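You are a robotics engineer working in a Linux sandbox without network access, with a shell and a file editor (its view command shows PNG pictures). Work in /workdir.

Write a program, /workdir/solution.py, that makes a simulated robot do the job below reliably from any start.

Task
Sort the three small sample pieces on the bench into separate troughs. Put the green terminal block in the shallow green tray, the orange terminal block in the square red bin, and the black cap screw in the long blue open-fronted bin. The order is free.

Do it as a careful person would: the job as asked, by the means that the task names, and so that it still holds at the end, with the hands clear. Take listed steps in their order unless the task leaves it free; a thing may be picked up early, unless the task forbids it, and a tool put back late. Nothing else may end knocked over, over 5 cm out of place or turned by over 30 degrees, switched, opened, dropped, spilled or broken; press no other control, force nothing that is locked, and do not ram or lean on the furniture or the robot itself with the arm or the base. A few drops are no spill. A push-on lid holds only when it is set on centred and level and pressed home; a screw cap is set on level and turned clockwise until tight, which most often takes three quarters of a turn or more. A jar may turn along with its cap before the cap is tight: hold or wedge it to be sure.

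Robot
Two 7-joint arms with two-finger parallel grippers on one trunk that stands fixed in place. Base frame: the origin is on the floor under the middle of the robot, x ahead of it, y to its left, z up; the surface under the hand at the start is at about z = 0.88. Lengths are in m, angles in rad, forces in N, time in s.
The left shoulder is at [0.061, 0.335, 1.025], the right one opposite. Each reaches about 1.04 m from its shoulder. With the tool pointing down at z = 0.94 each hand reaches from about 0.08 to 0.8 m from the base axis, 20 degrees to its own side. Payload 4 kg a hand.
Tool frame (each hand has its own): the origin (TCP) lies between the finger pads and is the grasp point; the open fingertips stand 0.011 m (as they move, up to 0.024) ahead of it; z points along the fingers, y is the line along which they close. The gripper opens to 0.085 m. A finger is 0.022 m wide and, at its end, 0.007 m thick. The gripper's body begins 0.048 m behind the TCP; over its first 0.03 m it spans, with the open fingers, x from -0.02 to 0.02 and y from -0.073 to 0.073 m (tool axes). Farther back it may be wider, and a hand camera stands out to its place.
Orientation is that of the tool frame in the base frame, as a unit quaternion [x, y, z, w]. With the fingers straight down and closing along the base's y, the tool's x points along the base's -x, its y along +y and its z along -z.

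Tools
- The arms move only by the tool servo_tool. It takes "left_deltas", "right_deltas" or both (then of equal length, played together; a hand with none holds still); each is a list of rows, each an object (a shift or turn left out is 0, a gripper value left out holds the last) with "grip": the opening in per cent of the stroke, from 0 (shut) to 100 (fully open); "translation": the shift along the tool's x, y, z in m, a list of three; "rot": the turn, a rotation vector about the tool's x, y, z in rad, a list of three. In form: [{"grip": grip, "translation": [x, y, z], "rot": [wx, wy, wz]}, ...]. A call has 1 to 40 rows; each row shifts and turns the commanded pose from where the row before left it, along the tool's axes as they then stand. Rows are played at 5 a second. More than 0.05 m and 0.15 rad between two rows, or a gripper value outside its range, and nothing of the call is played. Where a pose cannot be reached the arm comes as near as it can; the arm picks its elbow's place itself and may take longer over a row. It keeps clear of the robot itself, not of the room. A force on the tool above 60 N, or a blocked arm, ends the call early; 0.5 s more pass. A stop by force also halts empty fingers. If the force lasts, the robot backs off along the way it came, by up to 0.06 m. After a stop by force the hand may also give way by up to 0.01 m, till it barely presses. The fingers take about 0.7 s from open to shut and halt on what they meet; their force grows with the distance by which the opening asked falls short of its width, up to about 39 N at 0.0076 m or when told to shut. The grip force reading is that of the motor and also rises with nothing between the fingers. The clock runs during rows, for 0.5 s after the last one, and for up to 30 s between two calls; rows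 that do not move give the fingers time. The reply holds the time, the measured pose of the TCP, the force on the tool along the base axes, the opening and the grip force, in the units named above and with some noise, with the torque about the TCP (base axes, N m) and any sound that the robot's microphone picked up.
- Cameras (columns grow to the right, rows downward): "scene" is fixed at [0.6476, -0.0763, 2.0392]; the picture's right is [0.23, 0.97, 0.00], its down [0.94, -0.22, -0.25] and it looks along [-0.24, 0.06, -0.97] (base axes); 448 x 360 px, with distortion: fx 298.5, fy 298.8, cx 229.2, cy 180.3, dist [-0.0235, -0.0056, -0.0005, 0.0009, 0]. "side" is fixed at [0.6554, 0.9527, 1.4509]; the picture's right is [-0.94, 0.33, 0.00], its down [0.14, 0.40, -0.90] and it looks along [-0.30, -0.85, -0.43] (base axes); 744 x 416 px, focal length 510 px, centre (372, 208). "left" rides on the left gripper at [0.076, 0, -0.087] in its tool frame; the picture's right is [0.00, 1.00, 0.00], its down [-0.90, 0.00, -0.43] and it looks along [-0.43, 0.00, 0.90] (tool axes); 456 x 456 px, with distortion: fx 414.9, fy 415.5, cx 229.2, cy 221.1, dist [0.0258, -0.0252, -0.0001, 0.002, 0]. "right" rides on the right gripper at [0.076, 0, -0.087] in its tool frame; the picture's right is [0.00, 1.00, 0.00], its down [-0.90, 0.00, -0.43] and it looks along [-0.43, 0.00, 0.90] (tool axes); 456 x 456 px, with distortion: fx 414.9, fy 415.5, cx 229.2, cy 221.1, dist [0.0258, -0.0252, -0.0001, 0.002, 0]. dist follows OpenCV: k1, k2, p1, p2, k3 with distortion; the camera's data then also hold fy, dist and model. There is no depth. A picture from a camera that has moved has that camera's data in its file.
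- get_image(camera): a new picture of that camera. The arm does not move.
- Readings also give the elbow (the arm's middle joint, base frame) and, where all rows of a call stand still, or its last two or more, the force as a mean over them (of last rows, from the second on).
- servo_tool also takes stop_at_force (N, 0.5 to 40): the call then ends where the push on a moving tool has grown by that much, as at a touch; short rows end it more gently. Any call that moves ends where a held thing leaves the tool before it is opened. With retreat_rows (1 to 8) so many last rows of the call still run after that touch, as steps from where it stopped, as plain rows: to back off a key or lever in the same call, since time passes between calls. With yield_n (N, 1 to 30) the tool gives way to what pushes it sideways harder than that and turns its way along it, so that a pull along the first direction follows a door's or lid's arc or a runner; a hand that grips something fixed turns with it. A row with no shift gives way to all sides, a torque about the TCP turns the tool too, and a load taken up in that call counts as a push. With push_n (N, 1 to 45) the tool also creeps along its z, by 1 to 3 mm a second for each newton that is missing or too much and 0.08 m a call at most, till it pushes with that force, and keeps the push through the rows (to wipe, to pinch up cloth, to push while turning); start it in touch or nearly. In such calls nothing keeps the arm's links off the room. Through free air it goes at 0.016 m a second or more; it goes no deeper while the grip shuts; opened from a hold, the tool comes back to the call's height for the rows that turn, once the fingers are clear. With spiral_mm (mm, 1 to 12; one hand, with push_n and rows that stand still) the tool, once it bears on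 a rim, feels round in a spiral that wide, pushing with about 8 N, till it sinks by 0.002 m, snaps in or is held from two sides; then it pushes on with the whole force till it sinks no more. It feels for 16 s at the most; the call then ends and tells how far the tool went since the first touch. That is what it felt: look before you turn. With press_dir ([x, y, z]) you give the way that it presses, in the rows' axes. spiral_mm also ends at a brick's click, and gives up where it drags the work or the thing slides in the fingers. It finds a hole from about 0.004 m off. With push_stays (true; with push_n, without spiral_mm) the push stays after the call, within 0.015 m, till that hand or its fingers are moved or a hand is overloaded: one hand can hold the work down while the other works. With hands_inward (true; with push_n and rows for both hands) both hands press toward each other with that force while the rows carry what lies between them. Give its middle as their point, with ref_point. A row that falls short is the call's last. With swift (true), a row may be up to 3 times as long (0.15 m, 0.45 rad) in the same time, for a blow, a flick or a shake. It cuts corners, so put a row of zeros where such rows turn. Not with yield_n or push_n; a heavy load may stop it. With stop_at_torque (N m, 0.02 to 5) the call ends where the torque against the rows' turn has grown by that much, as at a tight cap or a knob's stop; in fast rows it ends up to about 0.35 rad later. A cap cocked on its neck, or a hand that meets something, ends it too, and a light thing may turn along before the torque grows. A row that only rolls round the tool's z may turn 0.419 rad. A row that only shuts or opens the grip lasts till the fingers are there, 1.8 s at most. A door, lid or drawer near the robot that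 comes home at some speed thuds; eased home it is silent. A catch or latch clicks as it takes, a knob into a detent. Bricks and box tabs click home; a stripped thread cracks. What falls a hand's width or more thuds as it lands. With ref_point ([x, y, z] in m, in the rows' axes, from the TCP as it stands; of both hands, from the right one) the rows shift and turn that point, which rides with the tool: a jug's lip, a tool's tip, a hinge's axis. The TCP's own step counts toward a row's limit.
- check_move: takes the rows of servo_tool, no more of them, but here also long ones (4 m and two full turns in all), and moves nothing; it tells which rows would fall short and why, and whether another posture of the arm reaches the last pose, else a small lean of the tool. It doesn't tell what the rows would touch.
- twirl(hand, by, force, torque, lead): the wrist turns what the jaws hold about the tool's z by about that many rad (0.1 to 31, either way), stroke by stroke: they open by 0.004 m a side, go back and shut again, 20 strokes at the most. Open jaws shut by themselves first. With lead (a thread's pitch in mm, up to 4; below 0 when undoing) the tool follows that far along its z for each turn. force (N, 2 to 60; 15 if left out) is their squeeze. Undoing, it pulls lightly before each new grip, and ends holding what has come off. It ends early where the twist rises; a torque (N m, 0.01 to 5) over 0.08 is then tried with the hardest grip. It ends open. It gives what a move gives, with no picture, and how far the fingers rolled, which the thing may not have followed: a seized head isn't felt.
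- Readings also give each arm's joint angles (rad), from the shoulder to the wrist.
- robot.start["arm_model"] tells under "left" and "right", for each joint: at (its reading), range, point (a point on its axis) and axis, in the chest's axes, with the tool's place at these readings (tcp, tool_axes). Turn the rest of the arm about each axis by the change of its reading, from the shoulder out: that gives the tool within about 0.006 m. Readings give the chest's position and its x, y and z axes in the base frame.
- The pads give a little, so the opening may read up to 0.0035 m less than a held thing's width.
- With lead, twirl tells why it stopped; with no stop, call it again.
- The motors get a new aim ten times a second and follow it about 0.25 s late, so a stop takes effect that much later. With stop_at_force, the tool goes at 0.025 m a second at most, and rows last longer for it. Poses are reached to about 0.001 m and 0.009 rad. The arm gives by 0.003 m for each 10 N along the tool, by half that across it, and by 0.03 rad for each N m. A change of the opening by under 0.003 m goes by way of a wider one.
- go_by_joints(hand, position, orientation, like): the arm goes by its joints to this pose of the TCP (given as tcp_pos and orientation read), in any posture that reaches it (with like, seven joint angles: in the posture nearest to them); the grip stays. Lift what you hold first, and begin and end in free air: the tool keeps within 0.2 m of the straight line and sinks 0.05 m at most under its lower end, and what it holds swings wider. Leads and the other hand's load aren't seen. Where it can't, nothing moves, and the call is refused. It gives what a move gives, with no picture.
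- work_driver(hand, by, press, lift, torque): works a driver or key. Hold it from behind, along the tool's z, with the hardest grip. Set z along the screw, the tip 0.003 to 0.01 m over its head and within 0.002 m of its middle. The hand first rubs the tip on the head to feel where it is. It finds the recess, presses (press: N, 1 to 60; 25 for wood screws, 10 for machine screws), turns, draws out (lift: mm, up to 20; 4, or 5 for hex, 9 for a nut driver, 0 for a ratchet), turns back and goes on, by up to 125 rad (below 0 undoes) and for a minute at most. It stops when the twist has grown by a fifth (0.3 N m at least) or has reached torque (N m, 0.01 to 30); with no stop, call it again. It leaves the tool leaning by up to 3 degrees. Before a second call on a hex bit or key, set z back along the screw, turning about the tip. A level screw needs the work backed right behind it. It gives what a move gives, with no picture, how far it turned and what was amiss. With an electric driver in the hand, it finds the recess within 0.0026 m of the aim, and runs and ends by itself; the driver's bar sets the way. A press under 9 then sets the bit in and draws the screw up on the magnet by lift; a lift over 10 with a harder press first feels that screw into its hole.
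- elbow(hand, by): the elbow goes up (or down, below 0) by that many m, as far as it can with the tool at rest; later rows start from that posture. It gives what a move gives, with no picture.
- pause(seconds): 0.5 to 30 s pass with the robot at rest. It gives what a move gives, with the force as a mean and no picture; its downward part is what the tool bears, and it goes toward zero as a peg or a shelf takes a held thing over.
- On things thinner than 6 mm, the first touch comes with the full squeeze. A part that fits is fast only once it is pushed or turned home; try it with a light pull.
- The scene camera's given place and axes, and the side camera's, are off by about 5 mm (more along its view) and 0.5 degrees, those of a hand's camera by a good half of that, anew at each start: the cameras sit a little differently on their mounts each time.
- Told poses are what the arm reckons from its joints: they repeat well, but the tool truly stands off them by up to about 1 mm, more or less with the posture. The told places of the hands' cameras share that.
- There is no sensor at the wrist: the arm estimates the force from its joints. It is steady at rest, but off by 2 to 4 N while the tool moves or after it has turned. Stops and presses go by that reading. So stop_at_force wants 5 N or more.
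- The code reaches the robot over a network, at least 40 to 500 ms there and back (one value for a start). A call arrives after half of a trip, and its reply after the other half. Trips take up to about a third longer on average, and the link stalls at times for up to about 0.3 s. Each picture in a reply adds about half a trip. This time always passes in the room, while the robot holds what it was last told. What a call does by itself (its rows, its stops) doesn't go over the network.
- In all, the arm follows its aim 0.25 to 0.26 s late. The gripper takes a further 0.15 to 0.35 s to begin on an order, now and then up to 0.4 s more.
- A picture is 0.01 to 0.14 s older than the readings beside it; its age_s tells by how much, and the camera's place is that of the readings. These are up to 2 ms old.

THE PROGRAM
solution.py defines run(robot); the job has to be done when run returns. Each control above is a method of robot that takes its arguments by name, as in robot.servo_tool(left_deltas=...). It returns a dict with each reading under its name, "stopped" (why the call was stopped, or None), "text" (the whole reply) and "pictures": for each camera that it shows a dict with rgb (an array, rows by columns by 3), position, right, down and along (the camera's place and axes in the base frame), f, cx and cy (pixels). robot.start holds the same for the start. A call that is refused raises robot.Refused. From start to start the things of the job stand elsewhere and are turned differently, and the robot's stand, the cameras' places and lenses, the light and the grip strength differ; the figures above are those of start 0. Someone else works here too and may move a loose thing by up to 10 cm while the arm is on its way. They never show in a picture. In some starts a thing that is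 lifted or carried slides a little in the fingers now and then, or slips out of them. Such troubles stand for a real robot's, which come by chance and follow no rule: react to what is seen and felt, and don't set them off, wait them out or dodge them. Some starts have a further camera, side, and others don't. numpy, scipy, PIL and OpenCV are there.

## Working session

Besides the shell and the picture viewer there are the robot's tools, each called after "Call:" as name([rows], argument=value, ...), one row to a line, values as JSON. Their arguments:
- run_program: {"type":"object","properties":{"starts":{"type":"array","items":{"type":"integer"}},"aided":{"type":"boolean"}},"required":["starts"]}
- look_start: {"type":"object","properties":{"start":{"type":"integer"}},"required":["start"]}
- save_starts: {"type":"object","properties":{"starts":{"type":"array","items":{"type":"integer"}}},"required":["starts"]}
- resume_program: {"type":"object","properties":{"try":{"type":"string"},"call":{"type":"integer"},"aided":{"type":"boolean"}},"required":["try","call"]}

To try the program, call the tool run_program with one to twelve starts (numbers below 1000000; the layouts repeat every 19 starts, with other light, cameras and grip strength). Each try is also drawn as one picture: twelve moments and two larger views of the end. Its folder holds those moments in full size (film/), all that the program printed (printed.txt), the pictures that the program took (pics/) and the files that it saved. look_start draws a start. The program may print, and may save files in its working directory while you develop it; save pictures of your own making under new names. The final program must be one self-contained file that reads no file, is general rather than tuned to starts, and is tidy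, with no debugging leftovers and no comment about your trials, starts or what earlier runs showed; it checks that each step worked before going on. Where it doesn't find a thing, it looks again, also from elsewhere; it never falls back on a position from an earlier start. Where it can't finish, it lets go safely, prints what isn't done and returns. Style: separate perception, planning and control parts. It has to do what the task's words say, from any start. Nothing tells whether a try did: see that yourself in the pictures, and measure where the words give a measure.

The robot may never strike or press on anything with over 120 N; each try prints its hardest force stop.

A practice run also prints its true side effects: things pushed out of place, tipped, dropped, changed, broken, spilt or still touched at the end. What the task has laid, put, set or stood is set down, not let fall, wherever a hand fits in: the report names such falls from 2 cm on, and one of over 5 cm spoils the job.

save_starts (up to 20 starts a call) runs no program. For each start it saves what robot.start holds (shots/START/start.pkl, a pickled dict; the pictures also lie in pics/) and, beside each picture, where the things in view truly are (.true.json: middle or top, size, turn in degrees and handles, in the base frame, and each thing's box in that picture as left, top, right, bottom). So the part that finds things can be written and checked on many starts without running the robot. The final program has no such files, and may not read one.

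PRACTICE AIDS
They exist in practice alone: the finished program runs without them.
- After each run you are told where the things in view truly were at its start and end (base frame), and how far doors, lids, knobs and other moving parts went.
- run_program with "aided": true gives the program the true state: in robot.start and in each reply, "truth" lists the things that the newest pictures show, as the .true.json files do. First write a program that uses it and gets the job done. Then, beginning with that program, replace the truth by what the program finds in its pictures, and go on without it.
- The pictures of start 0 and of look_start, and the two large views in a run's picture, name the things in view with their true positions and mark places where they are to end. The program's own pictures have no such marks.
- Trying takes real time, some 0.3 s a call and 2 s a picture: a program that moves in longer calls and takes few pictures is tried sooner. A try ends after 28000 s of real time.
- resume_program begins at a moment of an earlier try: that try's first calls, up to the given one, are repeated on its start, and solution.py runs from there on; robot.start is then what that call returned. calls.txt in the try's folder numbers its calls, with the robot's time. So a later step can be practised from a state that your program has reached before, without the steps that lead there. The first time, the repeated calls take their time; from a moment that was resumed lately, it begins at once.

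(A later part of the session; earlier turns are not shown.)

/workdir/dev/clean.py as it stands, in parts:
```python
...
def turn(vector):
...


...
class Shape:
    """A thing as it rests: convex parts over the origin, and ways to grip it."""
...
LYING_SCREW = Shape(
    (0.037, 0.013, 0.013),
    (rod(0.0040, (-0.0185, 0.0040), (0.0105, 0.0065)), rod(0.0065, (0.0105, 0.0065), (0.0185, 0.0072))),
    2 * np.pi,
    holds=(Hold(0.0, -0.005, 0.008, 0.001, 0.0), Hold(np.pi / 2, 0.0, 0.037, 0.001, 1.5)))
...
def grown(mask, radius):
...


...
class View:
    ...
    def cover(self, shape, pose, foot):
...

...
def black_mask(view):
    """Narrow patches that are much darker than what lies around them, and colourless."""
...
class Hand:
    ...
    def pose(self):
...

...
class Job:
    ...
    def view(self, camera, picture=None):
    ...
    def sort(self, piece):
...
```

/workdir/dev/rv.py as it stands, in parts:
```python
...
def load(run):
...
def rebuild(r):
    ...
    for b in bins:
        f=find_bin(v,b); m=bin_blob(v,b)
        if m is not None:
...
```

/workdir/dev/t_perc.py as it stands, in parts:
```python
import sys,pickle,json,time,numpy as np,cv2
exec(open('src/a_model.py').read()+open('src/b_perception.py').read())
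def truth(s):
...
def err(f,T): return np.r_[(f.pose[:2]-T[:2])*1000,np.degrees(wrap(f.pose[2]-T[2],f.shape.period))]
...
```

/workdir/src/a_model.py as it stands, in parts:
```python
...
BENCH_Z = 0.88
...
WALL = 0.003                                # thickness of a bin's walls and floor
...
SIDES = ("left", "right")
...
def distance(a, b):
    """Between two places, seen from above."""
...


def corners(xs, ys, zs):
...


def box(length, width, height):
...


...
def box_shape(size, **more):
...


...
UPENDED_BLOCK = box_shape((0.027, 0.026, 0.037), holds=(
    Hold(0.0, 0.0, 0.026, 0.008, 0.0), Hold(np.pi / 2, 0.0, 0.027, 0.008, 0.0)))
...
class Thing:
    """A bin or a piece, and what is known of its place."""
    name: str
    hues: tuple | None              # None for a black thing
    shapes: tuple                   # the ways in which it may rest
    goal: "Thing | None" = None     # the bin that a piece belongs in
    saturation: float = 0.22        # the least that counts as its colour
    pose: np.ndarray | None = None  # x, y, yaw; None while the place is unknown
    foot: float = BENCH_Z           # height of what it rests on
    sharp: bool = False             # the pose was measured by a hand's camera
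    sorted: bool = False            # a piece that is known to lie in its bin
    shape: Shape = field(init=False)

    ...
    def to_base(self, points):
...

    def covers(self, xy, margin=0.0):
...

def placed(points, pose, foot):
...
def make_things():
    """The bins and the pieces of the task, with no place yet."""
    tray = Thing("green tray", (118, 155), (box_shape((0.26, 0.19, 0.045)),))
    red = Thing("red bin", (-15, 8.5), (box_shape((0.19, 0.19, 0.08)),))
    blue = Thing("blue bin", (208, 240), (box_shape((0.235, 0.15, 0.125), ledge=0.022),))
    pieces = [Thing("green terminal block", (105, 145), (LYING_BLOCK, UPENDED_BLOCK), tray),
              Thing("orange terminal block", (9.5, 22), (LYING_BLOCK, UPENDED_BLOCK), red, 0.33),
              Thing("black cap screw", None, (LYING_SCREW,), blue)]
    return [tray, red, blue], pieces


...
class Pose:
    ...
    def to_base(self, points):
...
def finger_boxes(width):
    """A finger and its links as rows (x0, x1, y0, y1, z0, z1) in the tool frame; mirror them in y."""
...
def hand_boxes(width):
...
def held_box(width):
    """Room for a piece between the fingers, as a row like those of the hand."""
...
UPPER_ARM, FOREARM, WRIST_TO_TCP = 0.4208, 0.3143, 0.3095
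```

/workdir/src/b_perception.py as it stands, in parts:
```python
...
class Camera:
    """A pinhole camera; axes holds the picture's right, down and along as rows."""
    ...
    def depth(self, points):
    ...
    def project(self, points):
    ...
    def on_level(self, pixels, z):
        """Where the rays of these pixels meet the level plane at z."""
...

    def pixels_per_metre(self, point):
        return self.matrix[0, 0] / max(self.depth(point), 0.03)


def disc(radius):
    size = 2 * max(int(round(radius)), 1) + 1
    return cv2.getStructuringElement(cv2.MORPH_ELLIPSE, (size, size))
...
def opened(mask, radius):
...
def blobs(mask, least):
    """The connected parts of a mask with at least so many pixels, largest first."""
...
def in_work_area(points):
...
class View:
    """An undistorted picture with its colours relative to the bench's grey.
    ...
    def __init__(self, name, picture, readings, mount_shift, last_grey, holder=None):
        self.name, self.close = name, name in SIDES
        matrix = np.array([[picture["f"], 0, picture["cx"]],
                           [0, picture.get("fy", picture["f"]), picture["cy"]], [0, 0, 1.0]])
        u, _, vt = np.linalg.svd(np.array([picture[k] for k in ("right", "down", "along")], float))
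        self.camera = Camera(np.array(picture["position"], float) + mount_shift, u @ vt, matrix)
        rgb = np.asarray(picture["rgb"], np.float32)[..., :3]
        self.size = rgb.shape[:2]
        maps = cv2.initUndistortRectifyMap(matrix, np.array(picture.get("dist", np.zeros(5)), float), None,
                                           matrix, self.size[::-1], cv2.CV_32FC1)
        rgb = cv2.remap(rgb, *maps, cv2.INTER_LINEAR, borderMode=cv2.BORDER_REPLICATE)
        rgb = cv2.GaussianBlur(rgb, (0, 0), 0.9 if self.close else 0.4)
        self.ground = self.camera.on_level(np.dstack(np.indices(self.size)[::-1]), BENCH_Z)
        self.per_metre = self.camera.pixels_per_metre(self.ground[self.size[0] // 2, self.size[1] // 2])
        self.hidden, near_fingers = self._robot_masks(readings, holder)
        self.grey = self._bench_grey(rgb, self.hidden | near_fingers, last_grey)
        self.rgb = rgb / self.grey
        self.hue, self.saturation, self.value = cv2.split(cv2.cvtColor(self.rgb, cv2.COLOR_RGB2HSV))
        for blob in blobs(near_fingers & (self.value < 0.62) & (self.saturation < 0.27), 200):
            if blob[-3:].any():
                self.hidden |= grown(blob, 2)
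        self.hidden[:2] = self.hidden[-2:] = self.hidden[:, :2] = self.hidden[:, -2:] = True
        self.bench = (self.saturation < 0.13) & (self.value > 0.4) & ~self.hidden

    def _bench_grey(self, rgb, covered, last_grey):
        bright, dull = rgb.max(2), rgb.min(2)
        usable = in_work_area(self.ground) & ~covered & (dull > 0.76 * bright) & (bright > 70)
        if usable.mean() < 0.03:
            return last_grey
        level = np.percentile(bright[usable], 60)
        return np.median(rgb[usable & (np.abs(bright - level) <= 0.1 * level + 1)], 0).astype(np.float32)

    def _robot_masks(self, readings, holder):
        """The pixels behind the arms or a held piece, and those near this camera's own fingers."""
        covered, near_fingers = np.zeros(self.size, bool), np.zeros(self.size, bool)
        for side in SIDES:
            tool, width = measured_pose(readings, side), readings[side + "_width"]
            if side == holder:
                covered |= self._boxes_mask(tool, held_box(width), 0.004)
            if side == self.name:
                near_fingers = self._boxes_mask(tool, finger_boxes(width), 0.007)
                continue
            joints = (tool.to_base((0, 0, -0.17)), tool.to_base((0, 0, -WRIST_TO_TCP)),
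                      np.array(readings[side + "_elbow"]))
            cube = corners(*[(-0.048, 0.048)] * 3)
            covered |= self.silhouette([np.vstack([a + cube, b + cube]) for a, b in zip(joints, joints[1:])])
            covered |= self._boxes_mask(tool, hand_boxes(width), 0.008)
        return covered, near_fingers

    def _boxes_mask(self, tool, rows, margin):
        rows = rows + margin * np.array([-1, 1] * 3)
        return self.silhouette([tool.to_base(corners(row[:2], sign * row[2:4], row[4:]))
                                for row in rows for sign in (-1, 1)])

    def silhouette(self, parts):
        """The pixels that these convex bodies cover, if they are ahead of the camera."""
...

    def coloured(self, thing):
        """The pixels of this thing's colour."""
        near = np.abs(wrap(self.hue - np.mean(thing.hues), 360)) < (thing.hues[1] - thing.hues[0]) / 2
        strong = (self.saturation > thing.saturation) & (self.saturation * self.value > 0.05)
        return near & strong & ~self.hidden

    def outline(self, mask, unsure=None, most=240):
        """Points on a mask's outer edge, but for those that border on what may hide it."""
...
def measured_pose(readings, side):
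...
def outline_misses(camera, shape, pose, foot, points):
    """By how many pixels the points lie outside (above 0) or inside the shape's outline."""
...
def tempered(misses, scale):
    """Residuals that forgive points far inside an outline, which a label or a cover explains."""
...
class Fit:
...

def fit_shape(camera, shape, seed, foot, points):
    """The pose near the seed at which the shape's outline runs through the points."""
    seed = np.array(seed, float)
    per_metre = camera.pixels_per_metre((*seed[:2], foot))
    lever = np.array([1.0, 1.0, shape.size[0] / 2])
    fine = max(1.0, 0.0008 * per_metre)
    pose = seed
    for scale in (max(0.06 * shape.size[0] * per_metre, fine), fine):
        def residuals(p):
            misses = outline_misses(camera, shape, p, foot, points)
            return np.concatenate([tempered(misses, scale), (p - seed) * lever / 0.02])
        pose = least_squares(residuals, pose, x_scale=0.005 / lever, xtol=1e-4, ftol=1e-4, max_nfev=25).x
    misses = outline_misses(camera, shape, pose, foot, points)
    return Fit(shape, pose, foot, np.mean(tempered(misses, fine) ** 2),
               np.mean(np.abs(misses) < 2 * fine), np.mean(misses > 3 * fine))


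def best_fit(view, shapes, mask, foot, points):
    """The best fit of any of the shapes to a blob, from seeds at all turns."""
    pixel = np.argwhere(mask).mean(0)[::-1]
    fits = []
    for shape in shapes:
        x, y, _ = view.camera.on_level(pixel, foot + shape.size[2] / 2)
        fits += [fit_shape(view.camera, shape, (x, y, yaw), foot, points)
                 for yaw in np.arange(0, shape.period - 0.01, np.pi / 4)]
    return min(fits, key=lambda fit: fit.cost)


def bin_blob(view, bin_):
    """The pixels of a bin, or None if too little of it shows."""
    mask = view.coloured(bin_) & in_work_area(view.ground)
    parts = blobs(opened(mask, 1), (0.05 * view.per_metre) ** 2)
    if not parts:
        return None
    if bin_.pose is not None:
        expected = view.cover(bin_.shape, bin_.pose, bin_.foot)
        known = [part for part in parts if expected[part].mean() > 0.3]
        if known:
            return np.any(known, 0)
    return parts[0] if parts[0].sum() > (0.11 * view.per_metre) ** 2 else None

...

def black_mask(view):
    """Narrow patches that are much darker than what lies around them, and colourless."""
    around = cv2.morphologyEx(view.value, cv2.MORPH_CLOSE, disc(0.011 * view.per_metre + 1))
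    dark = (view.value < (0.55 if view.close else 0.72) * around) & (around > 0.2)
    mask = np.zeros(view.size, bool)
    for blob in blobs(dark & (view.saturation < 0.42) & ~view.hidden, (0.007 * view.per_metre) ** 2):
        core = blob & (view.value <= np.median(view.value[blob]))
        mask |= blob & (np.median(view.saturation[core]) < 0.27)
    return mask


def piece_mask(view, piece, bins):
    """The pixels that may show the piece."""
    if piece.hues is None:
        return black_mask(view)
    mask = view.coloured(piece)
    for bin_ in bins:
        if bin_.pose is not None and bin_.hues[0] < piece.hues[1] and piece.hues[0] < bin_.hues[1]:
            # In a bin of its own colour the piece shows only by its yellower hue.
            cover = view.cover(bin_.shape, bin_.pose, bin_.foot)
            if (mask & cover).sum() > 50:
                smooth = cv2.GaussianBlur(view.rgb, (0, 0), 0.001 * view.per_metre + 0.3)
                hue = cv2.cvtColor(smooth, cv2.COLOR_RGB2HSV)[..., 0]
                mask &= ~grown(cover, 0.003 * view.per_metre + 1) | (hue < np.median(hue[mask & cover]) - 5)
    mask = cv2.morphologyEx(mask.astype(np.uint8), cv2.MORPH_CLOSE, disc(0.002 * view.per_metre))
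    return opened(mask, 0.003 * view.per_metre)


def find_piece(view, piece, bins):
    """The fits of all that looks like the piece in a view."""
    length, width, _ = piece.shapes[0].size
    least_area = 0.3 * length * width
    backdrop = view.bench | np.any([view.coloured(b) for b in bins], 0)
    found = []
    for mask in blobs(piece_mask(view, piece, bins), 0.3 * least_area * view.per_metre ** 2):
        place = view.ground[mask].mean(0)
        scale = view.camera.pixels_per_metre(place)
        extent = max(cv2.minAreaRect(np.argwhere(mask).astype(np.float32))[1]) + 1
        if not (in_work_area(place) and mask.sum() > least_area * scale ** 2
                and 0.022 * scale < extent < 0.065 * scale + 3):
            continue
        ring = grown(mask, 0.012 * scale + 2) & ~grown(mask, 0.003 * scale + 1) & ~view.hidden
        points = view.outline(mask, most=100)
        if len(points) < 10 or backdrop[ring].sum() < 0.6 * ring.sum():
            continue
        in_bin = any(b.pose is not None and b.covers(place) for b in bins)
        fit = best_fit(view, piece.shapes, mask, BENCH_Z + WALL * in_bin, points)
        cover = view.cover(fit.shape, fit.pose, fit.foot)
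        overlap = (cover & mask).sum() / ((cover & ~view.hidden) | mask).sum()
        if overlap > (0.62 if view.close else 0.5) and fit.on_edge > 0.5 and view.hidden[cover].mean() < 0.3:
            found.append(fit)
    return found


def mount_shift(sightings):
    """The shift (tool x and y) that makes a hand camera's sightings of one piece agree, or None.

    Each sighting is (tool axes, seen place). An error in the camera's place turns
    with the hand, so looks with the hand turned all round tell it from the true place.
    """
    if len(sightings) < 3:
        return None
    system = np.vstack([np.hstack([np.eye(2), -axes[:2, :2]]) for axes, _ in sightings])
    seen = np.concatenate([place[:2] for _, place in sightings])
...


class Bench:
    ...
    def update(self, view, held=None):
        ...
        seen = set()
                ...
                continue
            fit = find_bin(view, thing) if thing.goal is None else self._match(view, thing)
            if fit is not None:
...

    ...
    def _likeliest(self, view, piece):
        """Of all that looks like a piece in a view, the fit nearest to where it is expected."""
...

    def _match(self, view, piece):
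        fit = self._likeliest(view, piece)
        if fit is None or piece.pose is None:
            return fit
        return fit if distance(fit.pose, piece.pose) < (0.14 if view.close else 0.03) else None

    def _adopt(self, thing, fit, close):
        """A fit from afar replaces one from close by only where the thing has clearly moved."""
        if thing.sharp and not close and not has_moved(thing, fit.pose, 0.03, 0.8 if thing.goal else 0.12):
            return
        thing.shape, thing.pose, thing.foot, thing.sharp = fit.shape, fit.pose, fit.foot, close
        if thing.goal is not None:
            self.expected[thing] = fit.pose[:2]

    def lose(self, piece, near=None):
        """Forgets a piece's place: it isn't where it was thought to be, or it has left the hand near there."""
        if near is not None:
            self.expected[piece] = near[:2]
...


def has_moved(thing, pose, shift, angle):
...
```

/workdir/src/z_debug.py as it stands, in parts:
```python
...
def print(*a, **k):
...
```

```bash
cd /workdir && python3 dev/rv.py 6.8:30 6.8:31 6.8:32 6.8:34 6.6:31 6.6:32 6.6:33 6.12:20 6.12:21 6.12:22 6.12:11 6.12:12 && python3 - <<'E'
import sys; sys.path.insert(0,'dev')
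from rv import *
np.set_printoptions(precision=2,suppress=True,linewidth=200)
for a in '5.4:12 5.4:13 5.4:14 6.0:51 6.0:52 6.8:30 6.8:31 6.8:32 6.8:34 6.6:31 6.6:32 6.6:33 6.12:20 6.12:21 6.12:22'.split():
    run,i=a.split(':'); r=load(run)[int(i)]; v,bins,pieces=rebuild(r)
    t=[t for t in r['truth'] if t['name']=='cap screw']
    if not t: print(a,'none'); continue
    t=t[0]; c=v.cover(LYING_SCREW,[*t['centre'][:2],np.radians(t['yaw'])],.883)
    near=grown(c,12); core=near&(v.value<=np.sort(v.value[near])[c.sum()//2]); ring=grown(c,25)&~grown(c,15)
    print(a,'grey',v.grey,'core rgb',np.median(v.rgb[core],0),'sat',np.median(v.saturation[core]).round(2),'ring',np.median(v.rgb[ring],0),'sat',np.median(v.saturation[ring]).round(2), 'mask',(black_mask(v)&near).sum(),c.sum())
E
```

```text
5.4:12 grey [166.61 172.99 172.58] core rgb [0.17 0.17 0.23] sat 0.26 ring [0.36 0.51 0.9 ] sat 0.61 mask 628 1186
5.4:13 grey [158.27 162.53 165.26] core rgb [0.15 0.16 0.2 ] sat 0.25 ring [0.33 0.47 0.81] sat 0.6 mask 430 852
5.4:14 grey [161.75 165.19 166.43] core rgb [0.13 0.15 0.2 ] sat 0.29 ring [0.53 0.61 0.87] sat 0.39 mask 620 873
6.0:51 grey [167.26 168.82 164.47] core rgb [0.15 0.17 0.24] sat 0.36 ring [0.52 0.65 0.98] sat 0.47 mask 743 1200
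6.0:52 grey [181.81 183.04 178.48] core rgb [0.11 0.12 0.18] sat 0.36 ring [0.39 0.48 0.74] sat 0.48 mask 563 864
6.8:30 grey [177.41 178.83 184.59] core rgb [0.13 0.15 0.22] sat 0.41 ring [0.49 0.59 0.87] sat 0.46 mask 687 1197
6.8:31 grey [176.93 177.7  181.7 ] core rgb [0.09 0.11 0.16] sat 0.43 ring [0.33 0.41 0.63] sat 0.51 mask 478 850
6.8:32 grey [166.87 168.09 172.43] core rgb [0.1  0.11 0.17] sat 0.35 ring [0.24 0.35 0.62] sat 0.61 mask 475 869
6.8:34 grey [163.32 164.74 169.01] core rgb [0.11 0.12 0.18] sat 0.33 ring [0.26 0.36 0.64] sat 0.6 mask 403 727
6.6:31 grey [174.82 179.83 186.03] core rgb [0.14 0.15 0.21] sat 0.28 ring [0.3  0.44 0.78] sat 0.62 mask 515 984
6.6:32 grey [176.12 180.89 187.32] core rgb [0.14 0.15 0.21] sat 0.27 ring [0.3  0.43 0.77] sat 0.62 mask 455 861
6.6:33 grey [175.5  180.13 186.61] core rgb [0.14 0.16 0.23] sat 0.35 ring [0.43 0.53 0.82] sat 0.47 mask 500 863
6.12:20 grey [223.24 229.45 228.87] core rgb [0.15 0.17 0.23] sat 0.34 ring [0.47 0.58 0.88] sat 0.48 mask 715 1208
6.12:21 grey [176.96 182.22 182.49] core rgb [0.13 0.15 0.21] sat 0.33 ring [0.4  0.51 0.84] sat 0.53 mask 497 854
6.12:22 grey [189.77 196.56 196.94] core rgb [0.12 0.13 0.18] sat 0.31 ring [0.28 0.4  0.71] sat 0.6 mask 454 833
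```

View /workdir/view/a.png

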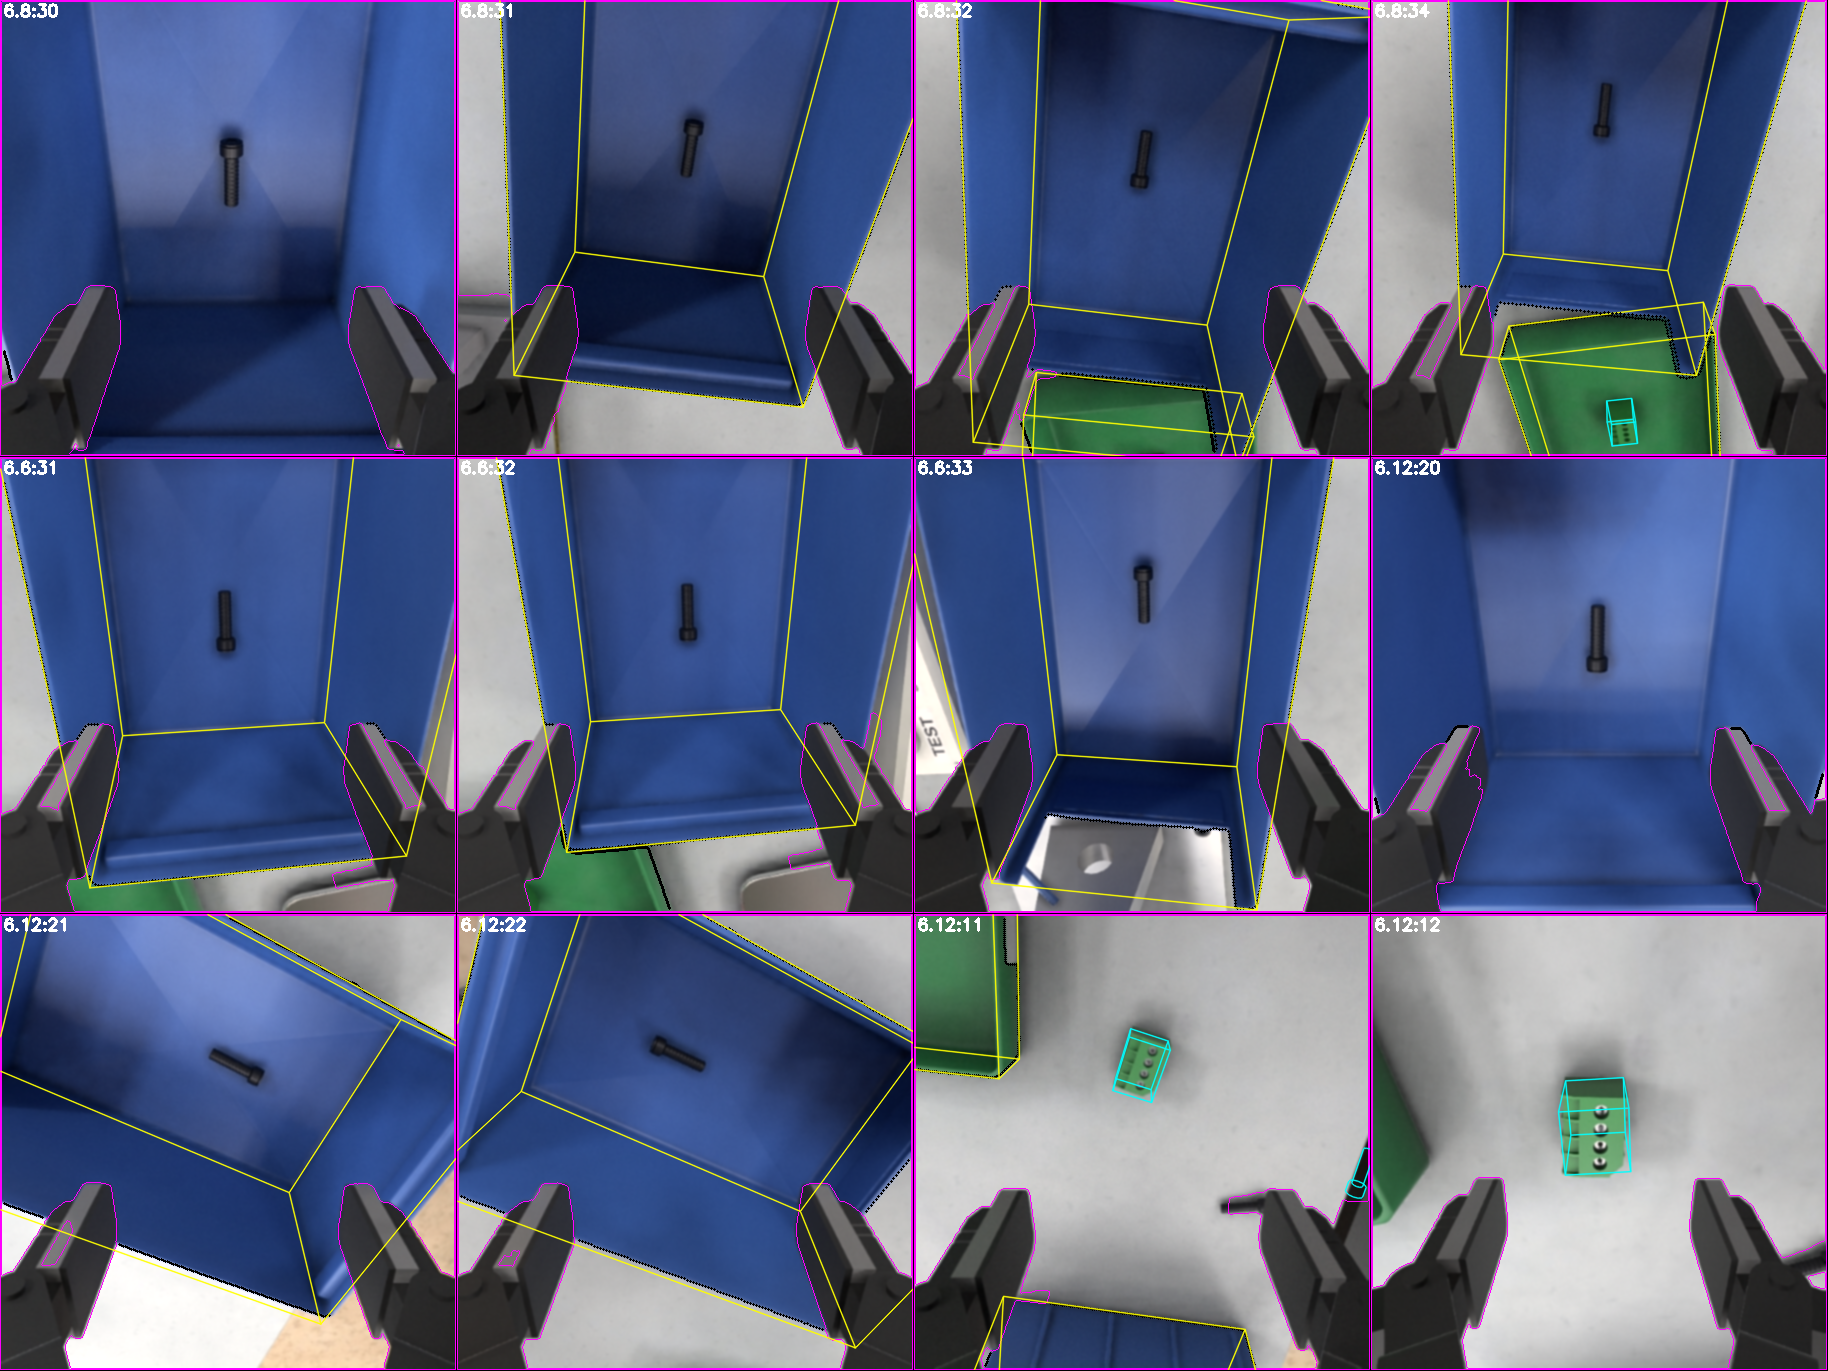

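```bash
cd /workdir && cp -r src src_v1 && python3 - <<'E'
s=open('src/a_model.py').read()
s=s.replace("box_shape((0.26, 0.19, 0.045))","box_shape((0.259, 0.189, 0.044))").replace("box_shape((0.19, 0.19, 0.08))","box_shape((0.189, 0.189, 0.079))").replace("box_shape((0.235, 0.15, 0.125), ledge=0.022)","box_shape((0.232, 0.148, 0.124), ledge=0.021)")
s=s.replace("    shapes: tuple                   # the ways in which it may rest","    shapes: tuple                   # the ways in which it may rest, likeliest first")
open('src/a_model.py','w').write(s)

s=open('src/b_perception.py').read()
def sub(a,b,cnt=1):
    global s
    assert s.count(a)>=1,a
    s=s.replace(a,b,cnt)
def between(a,b,new):
    global s
    i=s.index(a); j=s.index(b,i); s=s[:i]+new+s[j:]

sub('''    def pixels_per_metre(self, point):
        return self.matrix[0, 0] / max(self.depth(point), 0.03)
''','''    def pixels_per_metre(self, point):
        return self.matrix[0, 0] / max(self.depth(point), 0.03)

    def advanced(self, by):
        return Camera(self.position + by * self.axes[2], self.axes, self.matrix)
''')
between("        self.hidden, near_fingers =","    def _bench_grey",'''        self.hidden = self._robot_mask(readings, holder)
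        self.hidden[:2] = self.hidden[-2:] = self.hidden[:, :2] = self.hidden[:, -2:] = True
        self.grey = self._bench_grey(rgb, last_grey)
        self.rgb = rgb / self.grey
        self.hue, self.saturation, self.value = cv2.split(cv2.cvtColor(self.rgb, cv2.COLOR_RGB2HSV))
        self.bench = (self.saturation < 0.13) & (self.value > 0.4) & ~self.hidden

''')
sub("def _bench_grey(self, rgb, covered, last_grey)","def _bench_grey(self, rgb, last_grey)")
sub("& ~covered & (dull","& ~self.hidden & (dull")
between("    def _robot_masks","    def _boxes_mask",'''    def _robot_mask(self, readings, holder):
        """The pixels that may lie behind the arms, the fingers or a held piece."""
        covered = np.zeros(self.size, bool)
        for side in SIDES:
            tool, width = measured_pose(readings, side), readings[side + "_width"]
            if side == holder:
                covered |= self._boxes_mask(tool, held_box(width), 0.004)
            if side == self.name:
                covered |= self._boxes_mask(tool, finger_boxes(width), 0.005)
                continue
            joints = (tool.to_base((0, 0, -0.17)), tool.to_base((0, 0, -WRIST_TO_TCP)),
                      np.array(readings[side + "_elbow"]))
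            cube = corners(*[(-0.048, 0.048)] * 3)
            covered |= self.silhouette([np.vstack([a + cube, b + cube]) for a, b in zip(joints, joints[1:])])
            covered |= self._boxes_mask(tool, hand_boxes(width), 0.008)
        return covered

''')
sub('''    def coloured(self, thing):''','''    def share_in_sight(self, shape, pose, foot):
        """How much of a shape there would lie inside the picture and clear of the robot."""
        whole = sum(cv2.contourArea(cv2.convexHull(self.camera.project(placed(part, pose, foot)).astype(np.float32)))
                    for part in shape.parts)
        return (self.cover(shape, pose, foot) & ~self.hidden).sum() / max(whole, 1.0)

    def coloured(self, thing):''')
between("def fit_shape","def black_mask",'''def fit_shape(camera, shape, seed, foot, points):
    """The pose near the seed at which the shape's outline runs through the points.

    A camera's place is least certain along its view, so the fit may move it that way.
    """
    start = np.array([*seed, 0.0])
    slack = np.array([0.02, 0.02, 0.04 / shape.size[0], 0.004])
    per_metre = camera.pixels_per_metre((*seed[:2], foot))
    fine = max(1.0, 0.0008 * per_metre)
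    weight = min(1.0, np.sqrt(30 / len(points)))

    def misses(state):
        return outline_misses(camera.advanced(state[3]), shape, state[:3], foot, points)

    state = start
    for scale in np.geomspace(max(0.1 * shape.size[0] * per_metre, fine), fine, 3):
        def residuals(state):
            return np.concatenate([weight * tempered(misses(state), scale), 0.3 * (state - start) / slack])
        state = least_squares(residuals, state, x_scale=slack / 4, xtol=1e-4, ftol=1e-3, max_nfev=20).x
    left = misses(state)
    return Fit(shape, state[:3], foot, np.mean(tempered(left, fine) ** 2),
               np.mean(np.abs(left) < 2 * fine), np.mean(left > 3 * fine))


def fresh_fits(view, shape, mask, foot, points):
    """Fits of a shape to a blob from seeds at all turns, best first."""
    x, y, _ = view.camera.on_level(np.argwhere(mask).mean(0)[::-1], foot + shape.size[2] / 2)
    return sorted((fit_shape(view.camera, shape, (x, y, yaw), foot, points)
                   for yaw in np.arange(0, shape.period - 0.01, np.pi / 4)), key=lambda fit: fit.cost)


def bin_blob(view, bin_):
    """The pixels of a bin, or None if too little of it shows."""
    mask = view.coloured(bin_) & in_work_area(view.ground)
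    parts = blobs(opened(mask, 1), (0.05 * view.per_metre) ** 2)
    if not parts:
        return None
    if bin_.pose is not None:
        expected = view.cover(bin_.shape, bin_.pose, bin_.foot)
        known = [part for part in parts if expected[part].mean() > 0.3]
        if known:
            return np.any(known, 0)
    return parts[0] if parts[0].sum() > (0.11 * view.per_metre) ** 2 else None


def explains(view, fit, mask, others):
    """Whether a fit of a bin follows the blob's edge and leaves no part of its floor without colour."""
    floor = view.silhouette([placed(box(*fit.shape.size[:2], 0.03), fit.pose, fit.foot)]) & ~view.hidden & ~others
    return fit.on_edge > 0.5 and fit.outside < 0.12 and view.bench[floor].sum() < 0.15 * (floor & mask).sum()


def find_bin(view, bin_, bins):
    """The fit of a bin in a view, or None if the view doesn't settle it.

    A part of a bin is enough to refine a known place; a new place needs most of it in sight.
    """
    mask = bin_blob(view, bin_)
    if mask is None:
        return None
    others = grown(np.any([view.coloured(b) for b in bins if b is not bin_], 0) & ~grown(mask, 1), 2)
    points = view.outline(mask, others | ~in_work_area(view.ground))
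    if len(points) < 40:
        return None
    if bin_.pose is not None:
        fit = fit_shape(view.camera, bin_.shape, bin_.pose, bin_.foot, points)
        if explains(view, fit, mask, others) and abs(fit.pose[2] - bin_.pose[2]) < 0.15:
            return fit
    fit = fresh_fits(view, bin_.shape, mask, bin_.foot, points)[0]
    whole = view.share_in_sight(fit.shape, fit.pose, fit.foot) > 0.65
    return fit if whole and explains(view, fit, mask, others) else None


''')
between("def black_mask","def piece_mask",'''def black_mask(view):
    """Narrow patches that are much darker than what lies around them, with no colour but its reflection."""
    around = cv2.morphologyEx(view.rgb, cv2.MORPH_CLOSE, disc(0.011 * view.per_metre + 1))
    _, tint, bright = cv2.split(cv2.cvtColor(around, cv2.COLOR_RGB2HSV))
    dark = (view.value < (0.55 if view.close else 0.72) * bright) & (bright > 0.2)
    own_colour = view.saturation - 0.45 * tint
    mask = np.zeros(view.size, bool)
    for blob in blobs(dark & (own_colour < 0.4) & ~view.hidden, (0.007 * view.per_metre) ** 2):
        core = blob & (view.value <= np.median(view.value[blob]))
        mask |= blob & (np.median(own_colour[core]) < 0.26)
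    return mask


''')
between("        in_bin = any(","def mount_shift",'''        foot = BENCH_Z + WALL * any(b.pose is not None and b.covers(place) for b in bins)
        for shape in piece.shapes:
            fit = fresh_fits(view, shape, mask, foot, points)[0]
            cover = view.cover(shape, fit.pose, foot)
            overlap = (cover & mask).sum() / ((cover & ~view.hidden) | mask).sum()
            if (overlap > (0.62 if view.close else 0.5) and fit.on_edge > 0.45
                    and view.share_in_sight(shape, fit.pose, foot) > 0.85):
                found.append(fit)
                break
    return found


''')
sub("fit = find_bin(view, thing) if","fit = find_bin(view, thing, self.bins) if")
between("    def _match","    def lose",'''    def _match(self, view, piece):
        """A fit away from a piece's known place counts only in a close view that shows this place too."""
        fit = self._likeliest(view, piece)
        if fit is None or piece.pose is None or distance(fit.pose, piece.pose) < 0.03:
            return fit
        left = view.close and view.share_in_sight(piece.shape, piece.pose, piece.foot) > 0.85
        return fit if left and distance(fit.pose, piece.pose) < 0.14 else None

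    def _adopt(self, thing, fit, close):
        """A fit from afar replaces one from close by only where a bin has clearly moved."""
        if thing.sharp and not close and (thing.goal is not None or not has_moved(thing, fit.pose, 0.03, 0.12)):
            return
        thing.shape, thing.pose, thing.foot, thing.sharp = fit.shape, fit.pose, fit.foot, close
        if thing.goal is not None:
            self.expected[thing] = fit.pose[:2]

''')
open('src/b_perception.py','w').write(s)
for f in ('dev/rv.py','dev/t_ov.py','dev/t_perc.py'):
    t=open(f).read().replace('find_bin(v,b)','find_bin(v,b,bins)'); open(f,'w').write(t)
E
cat > dev/t_log.py <<'E'
# perception on logged views against the truth: t_log.py tag run...
import sys; sys.path.insert(0,'dev')
from rv import *
NM={'green pass tray':'green tray','red reject bin':'red bin','screw bin':'blue bin','cap screw':'black cap screw'}
def truths(V):
    """per view: name -> (pose, z) carried forward"""
    cur={}; out=[]
    for r in V:
        for t in r['truth'] or []:
            n=NM.get(t['name'])
            c=np.array(t['centre']); yaw=np.radians(t.get('yaw',0)+(90 if n=='blue bin' else 0))
            if n is None:
                if 'green terminal block' not in cur: n='green terminal block'
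                elif 'orange terminal block' not in cur: n='orange terminal block' if np.linalg.norm(cur['green terminal block'][0][:2]-c[:2])>.01 else 'green terminal block'
                else:
                    v=r.get('_v') or View(r['name'],r['picture'],r['readings'],*r['args'])
                    d={k:np.linalg.norm(cur[k][0][:2]-c[:2]) for k in('green terminal block','orange terminal block')}
                    n=min(d,key=d.get)
                    if d[n]>.005:
                        u=v.camera.project(c).astype(int); p=v.rgb[max(u[1]-1,0):u[1]+2,max(u[0]-1,0):u[0]+2].reshape(-1,3)
                        if len(p): n='green terminal block' if p[:,1].mean()>p[:,0].mean() else 'orange terminal block'
            cur[n]=(np.array([*c[:2],yaw]),c[2])
        out.append(dict(cur))
    return out
if __name__=='__main__':
  rng=np.random.default_rng(0); log=[]
  for run in sys.argv[2:]:
    V=load(run)[:66]; TT=truths(V)
    for i,(r,T) in enumerate(zip(V,TT)):
        v=View(r['name'],r['picture'],r['readings'],*r['args']); bins,pieces=make_things(); cal=bool(np.any(r['args'][0]))
        for b in bins: b.pose=T[b.name][0]
        for b in bins:
            t=T[b.name][0]; sh=v.share_in_sight(b.shape,t,.88)
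            if sh<.03: continue
            for kind in('near','far'):
                a=rng.uniform(0,6.3)
                b.pose=t+(rng.normal(0,1,3)*[.006,.006,.02] if kind=='near' else np.array([np.cos(a),np.sin(a),0])*rng.uniform(.03,.1)+[0,0,rng.normal(0,.02)])
                f=find_bin(v,b,bins); log.append((f'{run}:{i}',v.close,cal,b.name,kind,sh,None if f is None else err(f,t),f and f.on_edge,f and f.outside,(b.pose-t)[:2]*1000))
            b.pose=t
        for p in pieces:
            t,z=T[p.name]; sh=v.share_in_sight(p.shape,t,.88) if z<.91 else 0
            fs=find_piece(v,p,bins); good=[f for f in fs if distance(f.pose,t)<.025 and z<.91]
            for f in fs:
                if f not in good[:1] if False else not any(f is g for g in good): log.append((f'{run}:{i}',v.close,cal,p.name,'false',0,f.pose,f.on_edge,f.outside))
            if sh>.9 or good:
                f=good[0] if good else None; inb=any(b.covers(t) for b in bins)
                log.append((f'{run}:{i}',v.close,cal,p.name,'inbin' if inb else 'bench',sh,None if f is None else err(f,t),f and f.on_edge,f and f.shape is UPENDED_BLOCK,np.linalg.norm(v.camera.project([*t[:2],.89])-228)))
  pickle.dump(log,open(f'dev/L_{sys.argv[1]}.pkl','wb'))
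E
cat > dev/t_logrep.py <<'E'
import pickle,numpy as np,collections,glob,sys
np.set_printoptions(precision=1,suppress=True,linewidth=200)
L=sum([pickle.load(open(f,'rb')) for f in glob.glob('dev/L_*.pkl')],[])
G=collections.defaultdict(list)
for l in L: G[l[1],l[3],l[4]].append(l)
for k in sorted(G):
    g=G[k]; nm=('hand ' if k[0] else 'scene ')+k[1]+' '+k[2]
    if k[2]=='false': print(nm,len(g),[(l[0],l[6][:2].round(2).tolist()) for l in g[:6]]); continue
    isbin='block' not in k[1] and 'screw' not in k[1]
    big=[l for l in g if l[5]>(.4 if isbin else .9) and (isbin or not k[0] or l[9]<130)]
    ok=[l for l in g if l[6] is not None]; e=np.array([l[6] for l in ok]).reshape(-1,3); d=np.hypot(e[:,0],e[:,1])
    eb=np.array([l[6] for l in big if l[6] is not None and (l[2] or not k[0])]).reshape(-1,3)
    print(nm,'n',len(g),'found',len(ok),'| central',len(big),'missed',[l[0] for l in big if l[6] is None][:8], sum(l[6] is None for l in big))
    if len(eb): print('      central cal err p50/p90/max',np.percentile(np.hypot(eb[:,0],eb[:,1]),[50,90,100]),'yaw',np.percentile(np.abs(eb[:,2]),[50,90,100]), 'upended' if not isbin else '', sum(bool(l[8]) for l in ok) if not isbin else '')
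    bad=sorted([l for l in ok if np.hypot(*l[6][:2])>(12 if k[0] else 22) or abs(l[6][2])>(5 if isbin else 20 if k[0] else 200)],key=lambda l:-np.hypot(*l[6][:2]))
    if bad: print('      bad',len(bad),[(l[0],l[6].round().tolist(),round(float(l[5]),2)) for l in bad[:5]])
E
export OMP_NUM_THREADS=1; time (python3 dev/t_log.py a 5.4 6.0 6.12 & python3 dev/t_log.py b 6.6 6.8; wait); python3 dev/t_logrep.py
```

```text
scene black cap screw bench n 18 found 17 | central 18 missed ['6.8:23'] 1
      central cal err p50/p90/max [11.5 12.8 13. ] yaw [0.7 4.6 5.4] upended 0
scene black cap screw false 43 [('6.0:0', [0.42, 0.18]), ('6.0:3', [0.41, 0.17]), ('6.0:15', [0.74, 0.46]), ('6.0:15', [0.4, 0.11]), ('6.0:17', [0.74, 0.46]), ('6.0:19', [0.4, 0.11])]
scene black cap screw inbin n 13 found 7 | central 13 missed ['5.4:20', '5.4:25', '5.4:29', '6.0:54', '6.0:59', '6.12:27'] 6
      central cal err p50/p90/max [ 9.4 13.5 13.7] yaw [1.1 1.3 1.5] upended 0
scene blue bin far n 47 found 47 | central 46 missed [] 0
      central cal err p50/p90/max [14.  16.3 17.1] yaw [0.6 1.1 1.2]  
scene blue bin near n 47 found 47 | central 46 missed [] 0
      central cal err p50/p90/max [14.  16.4 16.9] yaw [0.6 1.1 1.2]  
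scene green terminal block bench n 21 found 12 | central 21 missed ['6.0:0', '6.0:3', '6.12:24', '6.12:27', '6.6:9', '6.8:9', '6.8:18', '6.8:23'] 9
      central cal err p50/p90/max [10.1 10.7 14.1] yaw [ 4.1 10.9 36.4] upended 0
scene green terminal block false 5 [('6.12:27', [0.45, 0.03]), ('6.6:9', [0.35, 0.19]), ('6.8:18', [0.69, 0.04]), ('6.8:23', [0.68, 0.04]), ('6.8:27', [0.69, 0.04])]
scene green terminal block inbin n 14 found 10 | central 14 missed ['5.4:25', '6.0:23', '6.0:37', '6.12:35'] 4
      central cal err p50/p90/max [11.3 11.6 11.9] yaw [2.4 8.3 8.4] upended 0
scene green tray far n 47 found 47 | central 47 missed [] 0
      central cal err p50/p90/max [11.5 12.4 12.6] yaw [0.1 0.2 0.3]  
scene green tray near n 47 found 47 | central 47 missed [] 0
      central cal err p50/p90/max [11.6 12.4 12.7] yaw [0.1 0.2 0.3]  
scene orange terminal block bench n 25 found 19 | central 25 missed ['5.4:25', '6.0:37', '6.12:27', '6.6:9', '6.8:23', '6.8:27'] 6
      central cal err p50/p90/max [11.  13.  15.2] yaw [ 2.6  6.  10.2] upended 0
scene orange terminal block false 6 [('5.4:25', [0.59, -0.33]), ('6.12:13', [0.4, -0.25]), ('6.12:24', [0.4, -0.25]), ('6.12:35', [0.54, -0.28]), ('6.8:23', [0.7, -0.27]), ('6.8:27', [0.7, -0.27])]
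scene orange terminal block inbin n 17 found 17 | central 17 missed [] 0
      central cal err p50/p90/max [12.1 14.9 15.5] yaw [ 5.6 10.4 12.9] upended 0
scene red bin far n 47 found 47 | central 47 missed [] 0
      central cal err p50/p90/max [ 8.4 12.5 12.7] yaw [0.2 0.7 0.9]  
scene red bin near n 47 found 47 | central 47 missed [] 0
      central cal err p50/p90/max [ 8.4 12.5 12.7] yaw [0.2 0.7 0.9]  
hand black cap screw bench n 31 found 23 | central 21 missed ['6.0:5', '6.12:5', '6.8:25'] 3
      central cal err p50/p90/max [1.5 1.9 1.9] yaw [0.3 1.  1. ] upended 0
hand black cap screw inbin n 25 found 23 | central 22 missed ['6.0:52'] 1
      central cal err p50/p90/max [1.4 1.8 3.4] yaw [0.2 0.7 0.9] upended 0
hand blue bin far n 66 found 47 | central 36 missed ['6.6:32', '6.6:33', '6.6:59', '6.8:35', '6.8:51'] 5
      central cal err p50/p90/max [27.2 48.9 67.2] yaw [0.2 0.6 0.8]  
      bad 16 [('6.12:1', [-72.0, 5.0, -1.0], 0.06), ('6.0:10', [36.0, 57.0, -0.0], 0.42), ('6.0:49', [31.0, 50.0, -0.0], 0.6), ('5.4:10', [5.0, -56.0, 0.0], 0.45), ('6.0:47', [25.0, 40.0, -0.0], 0.56)]
hand blue bin near n 66 found 51 | central 36 missed ['6.6:33', '6.6:59', '6.8:35'] 3
      central cal err p50/p90/max [ 2.1 32.9 44.8] yaw [0.2 0.6 0.8]  
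      bad 5 [('5.4:12', [-9.0, 58.0, 1.0], 0.3), ('5.4:13', [-1.0, 45.0, 1.0], 0.51), ('6.8:50', [4.0, 44.0, -0.0], 0.76), ('6.8:34', [4.0, 44.0, -0.0], 0.76), ('6.0:14', [18.0, 28.0, -0.0], 0.5)]
hand green terminal block bench n 31 found 29 | central 24 missed [] 0
      central cal err p50/p90/max [2.1 3.5 4.1] yaw [0.4 0.7 0.8] upended 1
      bad 1 [('5.4:19', [-6.0, -16.0, 25.0], 0.79)]
hand green terminal block false 30 [('5.4:24', [0.42, -0.01]), ('5.4:28', [0.6, -0.05]), ('6.0:22', [0.38, 0.12]), ('6.0:58', [0.59, 0.01]), ('6.12:4', [0.44, 0.15]), ('6.12:5', [0.45, 0.14])]
hand green terminal block inbin n 2 found 0 | central 2 missed ['6.8:46', '6.8:62'] 2
hand green tray far n 96 found 61 | central 35 missed ['6.0:55', '6.8:32'] 2
      central cal err p50/p90/max [ 1.9 47.5 83.6] yaw [0.3 0.5 0.6]  
      bad 13 [('6.8:34', [-16.0, 82.0, 0.0], 0.67), ('6.8:21', [70.0, 15.0, 0.0], 0.24), ('6.6:27', [-5.0, 62.0, -0.0], 0.08), ('6.6:24', [-58.0, -5.0, -0.0], 0.42), ('6.0:30', [-1.0, -57.0, -0.0], 0.26)]
hand green tray near n 96 found 75 | central 35 missed ['6.0:55', '6.8:32'] 2
      central cal err p50/p90/max [1.7 6.5 9.1] yaw [0.3 0.5 0.6]  
hand orange terminal block bench n 13 found 9 | central 10 missed ['5.4:17', '6.6:7'] 2
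      central cal err p50/p90/max [1.2 1.3 1.3] yaw [0.7 0.7 0.7] upended 0
hand orange terminal block false 24 [('5.4:15', [0.36, -0.14]), ('5.4:23', [0.6, -0.31]), ('6.0:32', [0.38, -0.17]), ('6.0:33', [0.38, -0.16]), ('6.0:34', [0.39, -0.17]), ('6.0:35', [0.38, -0.17])]
hand orange terminal block inbin n 1 found 1 | central 1 missed [] 0
      central cal err p50/p90/max [1.4 1.4 1.4] yaw [0.5 0.5 0.5] upended 0
hand red bin far n 46 found 33 | central 22 missed [] 0
      central cal err p50/p90/max [ 1.2 33.3 56.1] yaw [0.3 0.5 1. ]  
      bad 6 [('5.4:21', [18.0, 53.0, 0.0], 0.57), ('6.12:28', [-38.0, -3.0, 0.0], 0.62), ('6.8:12', [29.0, -2.0, 0.0], 0.13), ('6.0:38', [4.0, -28.0, -1.0], 0.59), ('6.8:19', [2.0, 25.0, 0.0], 0.63)]
hand red bin near n 46 found 38 | central 22 missed [] 0
      central cal err p50/p90/max [ 1.2  5.5 14.5] yaw [0.3 0.5 1. ]  
      bad 1 [('6.8:19', [2.0, 14.0, 0.0], 0.63)]
real	0m58.752s
user	1m52.386s
sys	0m2.118s
```

```bash
cd /workdir && cat > dev/t_notch.py <<'E'
import sys; sys.path.insert(0,'dev')
from t_log import *
np.set_printoptions(precision=2,suppress=True,linewidth=200)
data=[];keys=[];TT={}
for run in ('5.4','6.0','6.6','6.8','6.12'):
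    V=load(run); T=truths(V[:1])[0]['blue bin'][0]; TT[run]=T
    for i,r in enumerate(V[:66]):
        if r['name']=='scene': continue
        v=View(r['name'],r['picture'],r['readings'],np.zeros(3),*r['args'][1:]); bins,_=make_things(); b=bins[2]; b.pose=T
        m=bin_blob(v,b)
        if m is None or v.share_in_sight(b.shape,T,.88)<.25: continue
        p=v.outline(m,~in_work_area(v.ground),most=90)
        if len(p)<40: continue
        if (run,r['name']) not in keys: keys.append((run,r['name']))
        data.append((keys.index((run,r['name'])),run,v.camera,p,measured_pose(r['readings'],r['name']).axes))
tk=sorted(TT); print(len(data),keys)
def shape(d,sg):
    L,W,H,h,post,off=d
    P=[corners((-L/2,L/2),(-W/2,W/2),(0,h)),corners((-L/2,-L/2+.003),(-W/2,W/2),(0,H))]+[corners((-L/2,L/2),(s*W/2,s*(W/2-post)),(0,H)) for s in(-1,1)]
    return Shape(d[:3],tuple((p+[off,0,0])*[sg,1,1] for p in P),np.pi)
D0=np.array([.232,.148,.124,.06,.008,0])
for sg in(1,-1):
  def res(x):
    S=shape(D0+x[:6]/1000,sg); C=x[6:6+6*len(keys)].reshape(-1,6); P=x[6+6*len(keys):].reshape(-1,3); out=[]
    for k,run,cam,p,axes in data:
        c=Camera(cam.position+axes@C[k,:3]/1000,(turn(np.radians(C[k,3:]))@cam.axes),cam.matrix); e=P[tk.index(run)]
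        out.append(outline_misses(c,S,TT[run]+[e[0]/1000,e[1]/1000,np.radians(e[2])],.88,p)*0.3)
    return np.concatenate(out+[(C/[3,3,3,.3,.3,.3]).ravel()*.5,(P/[.4,.4,.3]).ravel()*.5,x[:6]*.02,[x[2]*3]])
  s=least_squares(res,np.zeros(6+6*len(keys)+3*len(tk)),loss='soft_l1',f_scale=.3,max_nfev=25); x=s.x
  print(sg,s.cost,D0*1000+x[:6]); print(x[6:6+6*len(keys)].reshape(-1,6)); print(np.percentile(np.abs(res(x))/.3,[50,75,90,97]))
E
export OMP_NUM_THREADS=1; time python3 dev/t_notch.py
```

```text
43 [('5.4', 'left'), ('6.0', 'left'), ('6.6', 'left'), ('6.8', 'left'), ('6.12', 'left')]
1 1914.155868158537 [250.49 150.35 121.07  70.3   15.46   5.06]
[[ 6.93 -3.1  -0.13 -1.75  0.14 -1.14]
 [-2.76 -0.2   7.7  -0.33  0.18 -0.13]
 [ 5.7  -1.41 -0.1  -0.73 -0.35 -0.84]
 [ 1.9  -0.31  2.36 -2.56  0.19 -0.61]
 [ 0.32  0.04  0.67  0.41 -0.23  0.45]]
[ 1.04  6.21 25.33 41.03]
-1 226.42805806491316 [230.48 149.82 120.23  64.18  11.31  -1.37]
[[ 1.2  -1.41  2.43 -0.4   0.17  0.12]
 [-2.59 -0.13  9.36 -0.25  0.19 -0.09]
 [-1.45 -0.22  1.86 -0.08  0.06 -0.63]
 [ 2.1   0.71  5.16 -0.42  0.55 -0.11]
 [ 0.24  0.82  2.25  0.49 -0.03  0.65]]
[0.51 0.93 2.08 5.65]
real	0m25.247s
user	0m24.244s
sys	0m0.693s
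```

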